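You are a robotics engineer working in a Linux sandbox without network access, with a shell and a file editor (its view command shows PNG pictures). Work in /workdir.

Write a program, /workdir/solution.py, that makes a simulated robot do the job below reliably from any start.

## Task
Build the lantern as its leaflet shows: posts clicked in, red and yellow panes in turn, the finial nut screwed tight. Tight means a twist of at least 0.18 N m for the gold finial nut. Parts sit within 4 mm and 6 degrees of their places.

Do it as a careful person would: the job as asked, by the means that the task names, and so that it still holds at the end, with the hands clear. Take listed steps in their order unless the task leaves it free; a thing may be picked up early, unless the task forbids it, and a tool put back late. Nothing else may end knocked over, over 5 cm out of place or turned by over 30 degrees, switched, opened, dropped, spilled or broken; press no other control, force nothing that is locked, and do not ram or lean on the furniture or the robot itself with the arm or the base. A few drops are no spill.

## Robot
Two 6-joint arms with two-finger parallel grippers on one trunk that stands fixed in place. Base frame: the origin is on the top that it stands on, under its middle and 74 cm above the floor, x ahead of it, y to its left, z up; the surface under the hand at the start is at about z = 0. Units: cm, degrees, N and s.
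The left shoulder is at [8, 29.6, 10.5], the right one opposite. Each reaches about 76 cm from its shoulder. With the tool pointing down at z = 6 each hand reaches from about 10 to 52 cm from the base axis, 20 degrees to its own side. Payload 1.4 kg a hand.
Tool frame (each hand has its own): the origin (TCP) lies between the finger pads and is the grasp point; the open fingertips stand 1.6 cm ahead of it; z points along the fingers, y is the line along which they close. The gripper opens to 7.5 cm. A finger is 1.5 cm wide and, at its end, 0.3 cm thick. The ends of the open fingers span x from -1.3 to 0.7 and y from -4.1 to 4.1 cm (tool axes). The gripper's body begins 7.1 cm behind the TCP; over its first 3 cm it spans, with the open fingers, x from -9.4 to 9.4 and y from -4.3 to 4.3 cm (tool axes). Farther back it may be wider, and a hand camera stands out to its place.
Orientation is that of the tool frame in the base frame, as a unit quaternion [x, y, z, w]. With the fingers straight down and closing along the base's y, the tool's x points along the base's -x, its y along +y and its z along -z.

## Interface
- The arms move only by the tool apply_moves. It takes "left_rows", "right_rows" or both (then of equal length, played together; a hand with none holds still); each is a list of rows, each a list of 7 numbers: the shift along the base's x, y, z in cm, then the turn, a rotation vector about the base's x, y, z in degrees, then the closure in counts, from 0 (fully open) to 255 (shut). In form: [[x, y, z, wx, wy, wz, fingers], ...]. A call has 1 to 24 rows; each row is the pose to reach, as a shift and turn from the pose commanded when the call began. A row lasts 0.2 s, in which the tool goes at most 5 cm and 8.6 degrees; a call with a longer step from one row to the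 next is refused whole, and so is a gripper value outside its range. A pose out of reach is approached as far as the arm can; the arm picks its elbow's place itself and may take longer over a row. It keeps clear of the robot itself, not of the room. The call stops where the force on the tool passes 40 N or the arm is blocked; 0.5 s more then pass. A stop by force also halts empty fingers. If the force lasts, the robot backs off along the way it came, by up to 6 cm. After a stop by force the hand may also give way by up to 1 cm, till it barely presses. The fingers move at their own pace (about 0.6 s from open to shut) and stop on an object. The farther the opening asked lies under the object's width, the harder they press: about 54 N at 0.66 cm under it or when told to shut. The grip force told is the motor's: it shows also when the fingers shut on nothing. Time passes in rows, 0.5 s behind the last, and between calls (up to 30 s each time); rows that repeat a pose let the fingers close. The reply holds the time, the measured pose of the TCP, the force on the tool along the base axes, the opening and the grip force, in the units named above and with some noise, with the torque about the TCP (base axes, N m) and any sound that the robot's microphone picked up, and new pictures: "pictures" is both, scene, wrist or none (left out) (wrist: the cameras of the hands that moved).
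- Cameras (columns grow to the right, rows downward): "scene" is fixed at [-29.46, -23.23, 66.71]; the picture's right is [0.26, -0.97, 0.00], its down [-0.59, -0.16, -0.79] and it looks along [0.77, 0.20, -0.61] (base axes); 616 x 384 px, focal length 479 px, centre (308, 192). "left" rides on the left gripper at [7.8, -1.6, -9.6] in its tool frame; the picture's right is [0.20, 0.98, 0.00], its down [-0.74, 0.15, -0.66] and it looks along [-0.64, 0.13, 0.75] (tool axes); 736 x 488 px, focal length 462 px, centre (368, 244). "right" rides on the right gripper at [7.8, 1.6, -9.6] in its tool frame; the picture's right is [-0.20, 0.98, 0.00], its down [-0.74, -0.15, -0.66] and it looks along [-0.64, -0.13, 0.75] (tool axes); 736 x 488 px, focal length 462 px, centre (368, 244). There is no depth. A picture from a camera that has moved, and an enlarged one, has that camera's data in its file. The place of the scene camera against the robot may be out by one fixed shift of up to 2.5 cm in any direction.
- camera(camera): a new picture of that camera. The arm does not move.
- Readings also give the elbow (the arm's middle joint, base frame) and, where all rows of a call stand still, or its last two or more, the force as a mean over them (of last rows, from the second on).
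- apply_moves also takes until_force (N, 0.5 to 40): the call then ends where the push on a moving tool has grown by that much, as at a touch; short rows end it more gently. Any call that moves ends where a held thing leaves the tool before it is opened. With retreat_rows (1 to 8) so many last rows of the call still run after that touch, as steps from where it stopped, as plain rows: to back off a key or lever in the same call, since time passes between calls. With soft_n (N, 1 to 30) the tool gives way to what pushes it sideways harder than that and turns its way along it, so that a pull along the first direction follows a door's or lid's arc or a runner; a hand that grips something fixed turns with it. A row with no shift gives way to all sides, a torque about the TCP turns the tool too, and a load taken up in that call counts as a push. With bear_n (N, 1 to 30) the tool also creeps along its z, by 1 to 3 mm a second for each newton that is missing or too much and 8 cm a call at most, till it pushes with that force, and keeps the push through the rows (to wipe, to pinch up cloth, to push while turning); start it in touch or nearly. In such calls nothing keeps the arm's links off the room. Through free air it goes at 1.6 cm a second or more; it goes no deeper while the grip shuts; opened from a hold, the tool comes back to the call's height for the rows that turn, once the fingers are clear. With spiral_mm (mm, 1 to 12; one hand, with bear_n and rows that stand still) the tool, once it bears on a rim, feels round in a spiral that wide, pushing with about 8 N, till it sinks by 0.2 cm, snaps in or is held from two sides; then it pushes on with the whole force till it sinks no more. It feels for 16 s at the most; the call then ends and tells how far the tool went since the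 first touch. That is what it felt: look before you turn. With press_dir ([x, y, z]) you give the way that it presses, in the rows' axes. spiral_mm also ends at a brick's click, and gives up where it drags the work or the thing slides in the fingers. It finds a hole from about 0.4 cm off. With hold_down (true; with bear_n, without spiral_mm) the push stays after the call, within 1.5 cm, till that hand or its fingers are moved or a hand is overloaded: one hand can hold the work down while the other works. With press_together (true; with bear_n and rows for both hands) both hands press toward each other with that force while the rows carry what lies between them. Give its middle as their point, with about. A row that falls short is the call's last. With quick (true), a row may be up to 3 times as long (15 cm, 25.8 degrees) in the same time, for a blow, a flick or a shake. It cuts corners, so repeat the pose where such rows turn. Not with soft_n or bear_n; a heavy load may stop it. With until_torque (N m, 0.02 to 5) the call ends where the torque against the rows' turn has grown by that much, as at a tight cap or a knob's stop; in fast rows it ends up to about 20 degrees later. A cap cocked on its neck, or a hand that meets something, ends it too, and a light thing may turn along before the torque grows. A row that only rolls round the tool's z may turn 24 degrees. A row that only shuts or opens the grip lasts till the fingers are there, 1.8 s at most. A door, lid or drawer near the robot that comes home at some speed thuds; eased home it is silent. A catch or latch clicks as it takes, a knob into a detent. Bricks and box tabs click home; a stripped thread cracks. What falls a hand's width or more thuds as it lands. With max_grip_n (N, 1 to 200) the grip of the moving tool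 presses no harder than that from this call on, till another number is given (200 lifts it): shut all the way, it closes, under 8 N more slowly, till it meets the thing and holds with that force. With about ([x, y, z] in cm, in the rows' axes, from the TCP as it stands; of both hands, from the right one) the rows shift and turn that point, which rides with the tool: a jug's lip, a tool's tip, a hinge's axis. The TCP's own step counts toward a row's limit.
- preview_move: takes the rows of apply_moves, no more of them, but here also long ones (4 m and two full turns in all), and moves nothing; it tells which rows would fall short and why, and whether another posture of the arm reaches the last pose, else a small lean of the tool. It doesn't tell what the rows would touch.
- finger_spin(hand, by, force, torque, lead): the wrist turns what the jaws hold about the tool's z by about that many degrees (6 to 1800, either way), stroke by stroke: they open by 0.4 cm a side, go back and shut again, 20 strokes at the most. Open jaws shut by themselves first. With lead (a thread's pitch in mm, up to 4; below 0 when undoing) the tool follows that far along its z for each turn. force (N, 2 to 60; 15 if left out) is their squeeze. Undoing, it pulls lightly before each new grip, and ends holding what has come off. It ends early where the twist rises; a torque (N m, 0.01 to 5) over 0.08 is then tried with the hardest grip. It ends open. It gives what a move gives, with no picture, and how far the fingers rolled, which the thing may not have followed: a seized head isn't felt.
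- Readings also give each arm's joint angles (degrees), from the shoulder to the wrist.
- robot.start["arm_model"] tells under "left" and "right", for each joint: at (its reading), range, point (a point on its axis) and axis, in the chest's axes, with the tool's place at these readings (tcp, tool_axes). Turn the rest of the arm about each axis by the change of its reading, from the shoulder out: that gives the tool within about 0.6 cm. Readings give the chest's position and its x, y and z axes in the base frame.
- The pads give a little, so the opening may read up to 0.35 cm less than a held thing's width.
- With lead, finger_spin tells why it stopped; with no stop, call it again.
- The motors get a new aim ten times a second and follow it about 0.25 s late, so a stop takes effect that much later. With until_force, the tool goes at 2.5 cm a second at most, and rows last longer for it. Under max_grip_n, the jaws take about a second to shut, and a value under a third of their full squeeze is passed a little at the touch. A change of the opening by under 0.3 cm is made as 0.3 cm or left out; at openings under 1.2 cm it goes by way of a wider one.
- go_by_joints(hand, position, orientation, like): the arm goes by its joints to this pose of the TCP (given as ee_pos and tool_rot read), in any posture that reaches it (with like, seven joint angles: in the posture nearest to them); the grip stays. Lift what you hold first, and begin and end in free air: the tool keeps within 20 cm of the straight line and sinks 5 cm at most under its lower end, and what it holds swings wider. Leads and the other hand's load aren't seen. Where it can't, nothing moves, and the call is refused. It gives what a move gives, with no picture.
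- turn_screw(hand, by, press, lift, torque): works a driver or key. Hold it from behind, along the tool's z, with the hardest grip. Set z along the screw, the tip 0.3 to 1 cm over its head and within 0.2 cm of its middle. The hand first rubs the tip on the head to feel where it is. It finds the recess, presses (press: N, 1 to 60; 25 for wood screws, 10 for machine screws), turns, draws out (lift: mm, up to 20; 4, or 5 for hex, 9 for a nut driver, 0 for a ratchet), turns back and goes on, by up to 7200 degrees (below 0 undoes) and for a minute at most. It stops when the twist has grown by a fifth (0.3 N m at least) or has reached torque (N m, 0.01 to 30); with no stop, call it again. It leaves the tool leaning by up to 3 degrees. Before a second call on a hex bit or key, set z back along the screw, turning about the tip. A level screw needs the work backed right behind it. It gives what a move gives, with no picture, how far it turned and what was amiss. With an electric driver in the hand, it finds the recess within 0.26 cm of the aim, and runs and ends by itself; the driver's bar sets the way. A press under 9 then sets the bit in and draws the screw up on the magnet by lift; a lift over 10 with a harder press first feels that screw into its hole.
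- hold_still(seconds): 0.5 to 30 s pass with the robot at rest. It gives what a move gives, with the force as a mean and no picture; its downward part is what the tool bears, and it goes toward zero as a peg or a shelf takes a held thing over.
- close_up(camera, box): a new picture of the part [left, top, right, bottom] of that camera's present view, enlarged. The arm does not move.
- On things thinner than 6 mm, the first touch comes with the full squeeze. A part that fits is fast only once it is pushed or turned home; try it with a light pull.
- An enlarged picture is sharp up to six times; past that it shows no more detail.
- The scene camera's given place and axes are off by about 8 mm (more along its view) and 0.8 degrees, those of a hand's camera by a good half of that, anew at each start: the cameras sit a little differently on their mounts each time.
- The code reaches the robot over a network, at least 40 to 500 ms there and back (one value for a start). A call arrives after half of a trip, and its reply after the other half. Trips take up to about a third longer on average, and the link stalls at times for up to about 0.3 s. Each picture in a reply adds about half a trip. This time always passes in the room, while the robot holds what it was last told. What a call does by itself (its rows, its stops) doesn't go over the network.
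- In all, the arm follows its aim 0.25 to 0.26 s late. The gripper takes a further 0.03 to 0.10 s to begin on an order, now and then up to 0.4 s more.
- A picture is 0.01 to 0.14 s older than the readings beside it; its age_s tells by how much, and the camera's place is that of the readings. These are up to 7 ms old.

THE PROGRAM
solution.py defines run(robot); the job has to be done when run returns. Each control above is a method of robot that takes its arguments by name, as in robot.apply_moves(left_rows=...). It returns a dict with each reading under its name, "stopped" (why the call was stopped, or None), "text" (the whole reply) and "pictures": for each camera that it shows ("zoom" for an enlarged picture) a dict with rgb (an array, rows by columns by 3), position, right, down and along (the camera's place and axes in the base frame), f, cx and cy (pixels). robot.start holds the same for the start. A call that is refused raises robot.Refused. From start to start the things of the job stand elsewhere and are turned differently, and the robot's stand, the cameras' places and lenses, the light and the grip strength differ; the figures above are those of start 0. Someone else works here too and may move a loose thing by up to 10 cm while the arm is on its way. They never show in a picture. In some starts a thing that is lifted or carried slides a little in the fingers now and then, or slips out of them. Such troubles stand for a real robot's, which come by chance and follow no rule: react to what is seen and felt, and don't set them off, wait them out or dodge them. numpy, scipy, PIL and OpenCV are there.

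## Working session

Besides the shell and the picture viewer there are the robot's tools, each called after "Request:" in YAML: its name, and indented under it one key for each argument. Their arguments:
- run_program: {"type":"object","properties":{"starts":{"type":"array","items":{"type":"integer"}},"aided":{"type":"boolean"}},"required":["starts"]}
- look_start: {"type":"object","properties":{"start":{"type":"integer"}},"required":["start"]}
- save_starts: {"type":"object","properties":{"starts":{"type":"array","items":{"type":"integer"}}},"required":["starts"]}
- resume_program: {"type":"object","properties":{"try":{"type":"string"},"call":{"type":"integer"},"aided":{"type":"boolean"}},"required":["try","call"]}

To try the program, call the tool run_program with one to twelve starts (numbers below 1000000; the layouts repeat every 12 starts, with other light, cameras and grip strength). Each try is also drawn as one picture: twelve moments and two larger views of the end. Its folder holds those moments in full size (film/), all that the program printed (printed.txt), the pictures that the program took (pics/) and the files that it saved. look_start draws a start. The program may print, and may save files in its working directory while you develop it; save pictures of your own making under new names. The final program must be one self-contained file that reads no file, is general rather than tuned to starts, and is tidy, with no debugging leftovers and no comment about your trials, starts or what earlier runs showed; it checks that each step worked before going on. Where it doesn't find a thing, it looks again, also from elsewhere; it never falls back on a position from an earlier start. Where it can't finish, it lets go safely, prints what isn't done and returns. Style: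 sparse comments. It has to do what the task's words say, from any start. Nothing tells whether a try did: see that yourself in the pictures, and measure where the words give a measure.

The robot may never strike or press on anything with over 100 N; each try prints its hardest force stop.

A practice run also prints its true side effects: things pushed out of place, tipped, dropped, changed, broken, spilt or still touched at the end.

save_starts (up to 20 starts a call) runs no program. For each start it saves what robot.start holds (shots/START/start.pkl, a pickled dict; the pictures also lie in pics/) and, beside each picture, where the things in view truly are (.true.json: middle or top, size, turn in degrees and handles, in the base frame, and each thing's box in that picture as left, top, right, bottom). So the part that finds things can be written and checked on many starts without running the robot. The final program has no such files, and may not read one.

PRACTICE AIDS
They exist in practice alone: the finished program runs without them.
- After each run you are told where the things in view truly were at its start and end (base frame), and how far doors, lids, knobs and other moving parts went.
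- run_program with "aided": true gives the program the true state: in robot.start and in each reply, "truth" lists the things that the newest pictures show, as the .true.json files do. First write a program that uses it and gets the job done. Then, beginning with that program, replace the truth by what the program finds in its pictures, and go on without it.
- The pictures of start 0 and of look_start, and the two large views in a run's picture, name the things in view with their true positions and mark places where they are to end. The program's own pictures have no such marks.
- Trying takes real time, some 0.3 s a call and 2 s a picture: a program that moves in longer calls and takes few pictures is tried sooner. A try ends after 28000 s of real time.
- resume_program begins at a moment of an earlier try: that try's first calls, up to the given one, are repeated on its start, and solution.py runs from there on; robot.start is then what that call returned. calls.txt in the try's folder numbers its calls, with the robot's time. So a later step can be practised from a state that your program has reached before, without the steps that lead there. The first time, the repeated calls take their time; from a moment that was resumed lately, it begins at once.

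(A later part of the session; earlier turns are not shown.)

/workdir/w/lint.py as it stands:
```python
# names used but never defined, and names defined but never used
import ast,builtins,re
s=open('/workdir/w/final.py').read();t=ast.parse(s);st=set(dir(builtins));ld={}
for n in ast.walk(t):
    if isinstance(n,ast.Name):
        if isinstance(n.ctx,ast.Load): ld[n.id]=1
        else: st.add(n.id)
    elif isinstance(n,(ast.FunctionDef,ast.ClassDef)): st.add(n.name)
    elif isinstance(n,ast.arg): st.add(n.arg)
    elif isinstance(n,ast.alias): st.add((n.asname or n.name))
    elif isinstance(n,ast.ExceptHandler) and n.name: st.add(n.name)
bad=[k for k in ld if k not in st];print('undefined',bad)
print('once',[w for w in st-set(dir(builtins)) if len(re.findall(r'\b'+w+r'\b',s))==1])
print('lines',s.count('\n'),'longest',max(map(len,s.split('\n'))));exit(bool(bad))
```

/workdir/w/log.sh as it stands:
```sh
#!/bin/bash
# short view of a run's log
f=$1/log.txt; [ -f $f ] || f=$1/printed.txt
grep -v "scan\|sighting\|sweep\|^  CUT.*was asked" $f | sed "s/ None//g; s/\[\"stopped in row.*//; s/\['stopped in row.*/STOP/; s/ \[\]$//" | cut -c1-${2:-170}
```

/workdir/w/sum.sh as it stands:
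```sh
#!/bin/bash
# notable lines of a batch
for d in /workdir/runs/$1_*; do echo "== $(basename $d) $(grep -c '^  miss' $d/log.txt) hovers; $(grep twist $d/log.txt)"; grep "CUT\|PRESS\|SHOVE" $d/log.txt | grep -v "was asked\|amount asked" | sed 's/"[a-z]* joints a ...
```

Request:
run_program:
  starts: [389,390,391,392,393,394,411,423]

```text
start 389: the program ran to its end; ended at 1450 s after 785 calls; force stops 0; side effects: none; picture: runs/064_start389/film.png
truly, at the start (base frame, cm): lantern base middle [27.8, -14.5, 7.2], turned -59.0 degrees; red lantern pane middle [29.5, -32.2, 5.1], turned -96.0 degrees; yellow lantern pane middle [28.6, -40.7, 5.1], turned -96.0 degrees; red lantern pane middle [36.1, -41.5, 5.1], turned -96.0 degrees; yellow lantern pane middle [37.0, -32.9, 5.1], turned -96.0 degrees; red lantern pane middle [44.4, -33.7, 5.1], turned -96.0 degrees; yellow lantern pane middle [43.6, -42.3, 5.1], turned -96.0 degrees; ring light middle [44.5, 0.5, 2.2], turned 145.0 degrees; lantern roof middle [50.3, -14.6, 1.9], turned -95.0 degrees; lantern post middle [31.9, 20.8, 5.3], turned -94.0 degrees; lantern post middle [31.4, 13.9, 5.3], turned -94.0 degrees; lantern post middle [38.8, 20.3, 5.3], turned -94.0 degrees; lantern post middle [38.3, 13.4, 5.3], turned -94.0 degrees; lantern post middle [45.8, 19.8, 5.3], turned -94.0 degrees; lantern post middle [45.3, 12.9, 5.3], turned -94.0 degrees; short gold divider middle [46.0, 29.9, 1.8], turned 0.0 degrees
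truly, at the end (base frame, cm): lantern base middle [27.1, -14.8, 7.2], turned -61.0 degrees; yellow lantern pane middle [21.8, -11.7, 5.7], turned 59.0 degrees; red lantern pane middle [27.2, -8.6, 5.7], turned -1.0 degrees; lantern roof middle [27.1, -14.7, 11.6], turned -121.0 degrees; lantern post middle [30.8, -8.6, 5.9], turned -131.0 degrees; lantern post middle [19.9, -14.7, 5.9], turned -152.0 degrees; lantern post middle [23.6, -8.5, 5.9], turned -131.0 degrees; gold finial nut middle [27.1, -14.8, 15.3], turned 80.0 degrees; fork carton middle [31.0, 29.4, 2.8], turned -90.0 degrees; short gold divider middle [31.0, 33.4, 1.8], turned 0.0 degrees; long gold divider middle [38.5, 36.9, 1.8], turned 0.0 degrees; pane holder middle [36.5, -37.2, 1.0], turned -96.0 degrees; divider holder middle [38.5, 32.7, 0.7], turned -90.0 degrees; short gold divider middle [46.0, 29.9, 1.8], turned 0.0 degrees; short gold divider middle [46.0, 33.4, 1.8], turned 0.0 degrees; post holder middle [38.6, 16.9, 1.0], turned -94.0 degrees
The lantern is built. [785]
cpu 79 MB 253 [785]

start 390: the program ran to its end; ended at 1292 s after 798 calls; force stops 0; side effects: none; picture: runs/064_start390/film.png
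truly, at the start (base frame, cm): lantern base middle [23.6, -12.6, 7.2], turned 23.0 degrees; red lantern pane middle [25.8, -32.8, 5.1], turned -89.0 degrees; yellow lantern pane middle [26.0, -41.4, 5.1], turned -89.0 degrees; red lantern pane middle [33.5, -41.2, 5.1], turned -89.0 degrees; yellow lantern pane middle [33.3, -32.6, 5.1], turned -89.0 degrees; red lantern pane middle [40.8, -32.4, 5.1], turned -89.0 degrees; yellow lantern pane middle [41.0, -41.0, 5.1], turned -89.0 degrees; ring light middle [51.6, -31.9, 2.2], turned -72.0 degrees; lantern roof middle [46.9, -13.1, 1.9], turned -94.0 degrees; lantern post middle [17.0, 21.3, 5.3], turned -99.0 degrees; lantern post middle [15.9, 14.4, 5.3], turned -99.0 degrees; lantern post middle [23.9, 20.3, 5.3], turned -99.0 degrees; lantern post middle [22.9, 13.3, 5.3], turned -99.0 degrees; lantern post middle [29.8, 12.3, 5.3], turned -99.0 degrees; gold finial nut middle [54.1, 9.7, 1.3], turned -113.0 degrees; short gold divider middle [41.0, 29.9, 1.8], turned 0.0 degrees
truly, at the end (base frame, cm): lantern base middle [23.1, -12.7, 7.2], turned 23.0 degrees; yellow lantern pane middle [20.6, -7.0, 5.7], turned 23.0 degrees; red lantern pane middle [16.9, -11.9, 5.7], turned 83.0 degrees; red lantern pane middle [26.7, -7.9, 5.7], turned -37.0 degrees; lantern roof middle [23.1, -12.7, 11.6], turned -97.0 degrees; lantern post middle [16.5, -15.5, 5.9], turned -166.0 degrees; lantern post middle [24.0, -5.5, 5.9], turned -109.0 degrees; lantern post middle [29.7, -9.9, 5.9], turned -137.0 degrees; lantern post middle [17.3, -8.3, 5.9], turned -176.0 degrees; gold finial nut middle [23.1, -12.7, 15.3], turned 168.0 degrees; fork carton middle [26.0, 29.4, 2.8], turned -90.0 degrees; short gold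 divider middle [26.0, 33.4, 1.8], turned 0.0 degrees; long gold divider middle [33.5, 36.9, 1.8], turned 0.0 degrees; divider holder middle [33.5, 32.7, 0.7], turned -90.0 degrees; pane holder middle [33.4, -36.9, 1.0], turned -89.0 degrees; short gold divider middle [41.0, 29.9, 1.8], turned 0.0 degrees
Setback: the ring is not seen where it was [73]
The lantern is built. [798]
cpu 77 MB 257 [798]

start 391: the program ran to its end; ended at 1321 s after 846 calls; force stops 0; side effects: none; picture: runs/064_start391/film.png
truly, at the start (base frame, cm): lantern base middle [32.0, -11.0, 7.2], turned -90.0 degrees; red lantern pane middle [36.1, -26.1, 5.1], turned -102.0 degrees; yellow lantern pane middle [34.3, -34.5, 5.1], turned -102.0 degrees; red lantern pane middle [41.7, -36.1, 5.1], turned -102.0 degrees; yellow lantern pane middle [43.5, -27.7, 5.1], turned -102.0 degrees; red lantern pane middle [50.8, -29.3, 5.1], turned -102.0 degrees; yellow lantern pane middle [49.0, -37.7, 5.1], turned -102.0 degrees; ring light middle [16.7, -4.5, 2.2], turned 152.0 degrees; lantern roof middle [50.7, -10.6, 1.9], turned -90.0 degrees; lantern post middle [29.2, 22.1, 5.3], turned -108.0 degrees; lantern post middle [27.0, 15.5, 5.3], turned -108.0 degrees; lantern post middle [35.8, 19.9, 5.3], turned -108.0 degrees; lantern post middle [33.6, 13.3, 5.3], turned -108.0 degrees; lantern post middle [42.5, 17.7, 5.3], turned -108.0 degrees; lantern post middle [40.2, 11.1, 5.3], turned -108.0 degrees; gold finial nut middle [54.6, 17.9, 1.3], turned -147.0 degrees
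truly, at the end (base frame, cm): lantern base middle [31.7, -11.2, 7.2], turned -94.0 degrees; lantern roof middle [31.8, -11.2, 11.6], turned -98.0 degrees; gold finial nut middle [31.7, -11.2, 15.3], turned -108.0 degrees; fork carton middle [31.0, 34.4, 2.8], turned -90.0 degrees; divider holder middle [38.5, 37.7, 0.7], turned -90.0 degrees; long gold divider middle [38.5, 41.9, 1.8], turned 0.0 degrees; post holder middle [34.7, 16.6, 1.0], turned -108.0 degrees; pane holder middle [42.6, -31.9, 1.0], turned -102.0 degrees; short gold divider middle [46.0, 34.9, 1.8], turned 0.0 degrees; short gold divider middle [46.0, 38.4, 1.8], turned 0.0 degrees
Setback: the base is not seen where it was [823]
The lantern is built. [846]
cpu 72 MB 250 [846]

start 392: the program ran to its end; ended at 1391 s after 865 calls; force stops 0; side effects: none; picture: runs/064_start392/film.png
truly, at the start (base frame, cm): lantern base middle [16.1, -10.5, 7.2], turned 90.0 degrees; red lantern pane middle [21.6, -29.4, 5.1], turned -82.0 degrees; yellow lantern pane middle [22.8, -37.9, 5.1], turned -82.0 degrees; red lantern pane middle [30.2, -36.9, 5.1], turned -82.0 degrees; yellow lantern pane middle [29.0, -28.4, 5.1], turned -82.0 degrees; red lantern pane middle [36.5, -27.3, 5.1], turned -82.0 degrees; yellow lantern pane middle [37.6, -35.9, 5.1], turned -82.0 degrees; ring light middle [9.9, 3.2, 2.2], turned -1.0 degrees; lantern roof middle [40.5, -5.7, 1.9], turned 174.0 degrees; lantern post middle [26.1, 22.0, 5.3], turned -78.0 degrees; lantern post middle [33.0, 23.4, 5.3], turned -78.0 degrees; lantern post middle [34.4, 16.6, 5.3], turned -78.0 degrees; lantern post middle [39.8, 24.9, 5.3], turned -78.0 degrees; lantern post middle [41.3, 18.1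, 5.3], turned -78.0 degrees; gold finial nut middle [49.0, 12.4, 1.3], turned -16.0 degrees; short gold divider middle [36.0, 34.9, 1.8], turned 0.0 degrees
truly, at the end (base frame, cm): lantern base middle [16.3, -10.2, 7.2], turned 89.0 degrees; red lantern pane middle [19.6, -4.9, 5.7], turned 149.0 degrees; yellow lantern pane middle [13.3, -4.8, 5.7], turned 29.0 degrees; lantern roof middle [16.4, -10.3, 11.6], turned -151.0 degrees; lantern post middle [10.2, -6.5, 5.9], turned -141.0 degrees; lantern post middle [16.5, -3.0, 5.9], turned -151.0 degrees; lantern post middle [22.6, -6.7, 5.9], turned -122.0 degrees; gold finial nut middle [16.3, -10.2, 15.3], turned -32.0 degrees; pane holder middle [29.6, -32.6, 1.0], turned -82.0 degrees; post holder middle [33.7, 20.0, 1.0], turned -78.0 degrees
Setback: the roof does not sit right [597]
The lantern is built. [865]
cpu 155 MB 248 [865]

start 393: the program ran to its end; ended at 1162 s after 785 calls; force stops 0; side effects: none; picture: runs/064_start393/film.png
truly, at the start (base frame, cm): lantern base middle [20.9, -9.4, 7.2], turned -140.0 degrees; red lantern pane middle [23.7, -27.6, 5.1], turned -95.0 degrees; yellow lantern pane middle [23.0, -36.2, 5.1], turned -95.0 degrees; red lantern pane middle [30.5, -36.8, 5.1], turned -95.0 degrees; yellow lantern pane middle [31.2, -28.2, 5.1], turned -95.0 degrees; red lantern pane middle [38.6, -28.8, 5.1], turned -95.0 degrees; yellow lantern pane middle [37.9, -37.4, 5.1], turned -95.0 degrees; ring light middle [14.3, 9.7, 2.2], turned -109.0 degrees; lantern roof middle [46.7, -11.1, 1.9], turned -95.0 degrees; lantern post middle [28.2, 25.3, 5.3], turned -104.0 degrees; lantern post middle [26.5, 18.5, 5.3], turned -104.0 degrees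; lantern post middle [35.0, 23.6, 5.3], turned -104.0 degrees; lantern post middle [33.3, 16.8, 5.3], turned -104.0 degrees; lantern post middle [41.8, 22.0, 5.3], turned -104.0 degrees; lantern post middle [40.1, 15.2, 5.3], turned -104.0 degrees; gold finial nut middle [51.4, 4.1, 1.3], turned -100.0 degrees
truly, at the end (base frame, cm): lantern base middle [21.0, -9.4, 7.2], turned -140.0 degrees; yellow lantern pane middle [17.0, -4.6, 5.7], turned 40.0 degrees; lantern roof middle [21.0, -9.5, 11.6], turned -80.0 degrees; gold finial nut middle [21.0, -9.4, 15.3], turned -161.0 degrees; fork carton middle [26.0, 34.4, 2.8], turned -90.0 degrees; short gold divider middle [26.0, 38.4, 1.8], turned 0.0 degrees; pane holder middle [30.8, -32.5, 1.0], turned -95.0 degrees; post holder middle [34.2, 20.2, 1.0], turned -104.0 degrees; divider holder middle [33.5, 37.7, 0.7], turned -90.0 degrees; long gold divider middle [33.5, 41.9, 1.8], turned 0.0 degrees; short gold divider middle [41.0, 34.9, 1.8], turned 0.0 degrees; short gold divider middle [41.0, 38.4, 1.8], turned 0.0 degrees
The lantern is built. [785]
cpu 86 MB 247 [785]

start 394: the program ran to its end; ended at 1650 s after 915 calls; force stops 0; side effects: none; picture: runs/064_start394/film.png
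truly, at the start (base frame, cm): lantern base middle [22.9, -9.8, 7.2], turned 79.0 degrees; red lantern pane middle [36.2, -27.3, 5.1], turned -96.0 degrees; yellow lantern pane middle [35.3, -35.9, 5.1], turned -96.0 degrees; red lantern pane middle [42.8, -36.7, 5.1], turned -96.0 degrees; yellow lantern pane middle [43.7, -28.1, 5.1], turned -96.0 degrees; red lantern pane middle [51.1, -28.9, 5.1], turned -96.0 degrees; yellow lantern pane middle [50.2, -37.4, 5.1], turned -96.0 degrees; ring light middle [57.2, 16.0, 2.2], turned 59.0 degrees; lantern roof middle [51.4, -9.0, 1.9], turned -85.0 degrees; lantern post middle [23.6, 24.0, 5.3], turned -115.0 degrees; lantern post middle [29.9, 21.0, 5.3], turned -115.0 degrees; lantern post middle [36.3, 18.1, 5.3], turned -115.0 degrees; gold finial nut middle [36.0, -7.7, 1.3], turned 101.0 degrees; pane holder middle [43.2, -32.4, 1.0], turned -96.0 degrees; short gold divider middle [46.0, 34.9, 1.8], turned 0.0 degrees; fork carton middle [31.0, 34.4, 2.8], turned -90.0 degrees
truly, at the end (base frame, cm): lantern base middle [23.5, -9.4, 7.2], turned 72.0 degrees; red lantern pane middle [17.6, -7.5, 5.7], turned -108.0 degrees; lantern roof middle [23.6, -9.4, 11.6], turned -48.0 degrees; lantern post middle [16.5, -10.9, 5.9], turned -170.0 degrees; gold finial nut middle [23.5, -9.4, 15.3], turned -125.0 degrees; fork carton middle [31.0, 34.4, 2.8], turned -90.0 degrees; short gold divider middle [31.0, 38.4, 1.8], turned 0.0 degrees; post holder middle [28.5, 17.9, 1.0], turned -115.0 degrees; divider holder middle [38.5, 37.7, 0.7], turned -90.0 degrees; long gold divider middle [38.5, 41.9, 1.8], turned 0.0 degrees; pane holder middle [43.2, -32.4, 1.0], turned -96.0 degrees; short gold divider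 middle [46.0, 34.9, 1.8], turned 0.0 degrees; short gold divider middle [46.0, 38.4, 1.8], turned 0.0 degrees
The lantern is built. [915]
cpu 120 MB 252 [915]

start 411: the program ran to its end; ended at 1428 s after 962 calls; force stops 0; side effects: none; picture: runs/064_start411/film.png
truly, at the start (base frame, cm): lantern base middle [27.0, -8.0, 7.2], turned -124.0 degrees; red lantern pane middle [34.3, -26.3, 5.1], turned -93.0 degrees; yellow lantern pane middle [33.9, -34.9, 5.1], turned -93.0 degrees; red lantern pane middle [41.4, -35.3, 5.1], turned -93.0 degrees; yellow lantern pane middle [41.8, -26.7, 5.1], turned -93.0 degrees; red lantern pane middle [49.2, -27.0, 5.1], turned -93.0 degrees; yellow lantern pane middle [48.8, -35.6, 5.1], turned -93.0 degrees; ring light middle [51.3, 6.1, 2.2], turned 27.0 degrees; lantern roof middle [53.0, -11.0, 1.9], turned -90.0 degrees; lantern post middle [23.5, 23.6, 5.3], turned -85.0 degrees; lantern post middle [24.1, 16.7, 5.3], turned -85.0 degrees; lantern post middle [30.5, 24.2, 5.3], turned -85.0 degrees; lantern post middle [31.1, 17.2, 5.3], turned -85.0 degrees; lantern post middle [37.5, 24.8, 5.3], turned -85.0 degrees; lantern post middle [38.0, 17.8, 5.3], turned -85.0 degrees; gold finial nut middle [49.2, 13.9, 1.3], turned 10.0 degrees
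truly, at the end (base frame, cm): lantern base middle [27.1, -7.3, 7.2], turned -127.0 degrees; lantern roof middle [27.2, -7.3, 11.6], turned -67.0 degrees; gold finial nut middle [27.1, -7.3, 15.3], turned -52.0 degrees; fork carton middle [31.0, 34.4, 2.8], turned -90.0 degrees; short gold divider middle [31.0, 38.4, 1.8], turned 0.0 degrees; post holder middle [30.8, 20.7, 1.0], turned -85.0 degrees; divider holder middle [38.5, 37.7, 0.7], turned -90.0 degrees; long gold divider middle [38.5, 41.9, 1.8], turned 0.0 degrees; pane holder middle [41.6, -31.0, 1.0], turned -93.0 degrees; short gold divider middle [46.0, 34.9, 1.8], turned 0.0 degrees; short gold divider middle [46.0, 38.4, 1.8], turned 0.0 degrees
The lantern is built. [962]
cpu 107 MB 248 [962]

start 423: the program ran to its end; ended at 1377 s after 1039 calls; force stops 0; side effects: none; picture: runs/064_start423/film.png
truly, at the start (base frame, cm): lantern base middle [27.0, -8.0, 7.2], turned -124.0 degrees; red lantern pane middle [34.3, -26.3, 5.1], turned -93.0 degrees; yellow lantern pane middle [33.9, -34.9, 5.1], turned -93.0 degrees; red lantern pane middle [41.4, -35.3, 5.1], turned -93.0 degrees; yellow lantern pane middle [41.8, -26.7, 5.1], turned -93.0 degrees; red lantern pane middle [49.2, -27.0, 5.1], turned -93.0 degrees; yellow lantern pane middle [48.8, -35.6, 5.1], turned -93.0 degrees; ring light middle [51.3, 6.1, 2.2], turned 27.0 degrees; lantern roof middle [53.0, -11.0, 1.9], turned -90.0 degrees; lantern post middle [23.5, 23.6, 5.3], turned -85.0 degrees; lantern post middle [24.1, 16.7, 5.3], turned -85.0 degrees; lantern post middle [30.5, 24.2, 5.3], turned -85.0 degrees; lantern post middle [31.1, 17.2, 5.3], turned -85.0 degrees; lantern post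 middle [37.5, 24.8, 5.3], turned -85.0 degrees; lantern post middle [38.0, 17.8, 5.3], turned -85.0 degrees; gold finial nut middle [49.2, 13.9, 1.3], turned 10.0 degrees
truly, at the end (base frame, cm): lantern base middle [27.1, -7.8, 7.2], turned -124.0 degrees; red lantern pane middle [22.0, -4.4, 5.7], turned 55.0 degrees; yellow lantern pane middle [27.6, -1.6, 5.7], turned 175.0 degrees; lantern roof middle [27.0, -7.9, 11.6], turned -64.0 degrees; lantern post middle [20.0, -7.3, 5.9], turned -144.0 degrees; lantern post middle [24.0, -1.3, 5.9], turned -125.0 degrees; lantern post middle [31.2, -1.9, 5.9], turned -115.0 degrees; gold finial nut middle [27.1, -7.8, 15.3], turned -57.0 degrees; fork carton middle [31.0, 34.4, 2.8], turned -90.0 degrees; short gold divider middle [31.0, 38.4, 1.8], turned 0.0 degrees; post holder middle [30.8, 20.7, 1.0], turned -85.0 degrees; pane holder middle [41.6, -31.0, 1.0], turned -93.0 degrees; divider holder middle [38.5, 37.7, 0.7], turned -90.0 degrees; long gold divider middle [38.5, 41.9, 1.8], turned 0.0 degrees; short gold divider middle [46.0, 34.9, 1.8], turned 0.0 degrees; short gold divider middle [46.0, 38.4, 1.8], turned 0.0 degrees
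The lantern is built. [1039]
cpu 108 MB 248 [1039]
```

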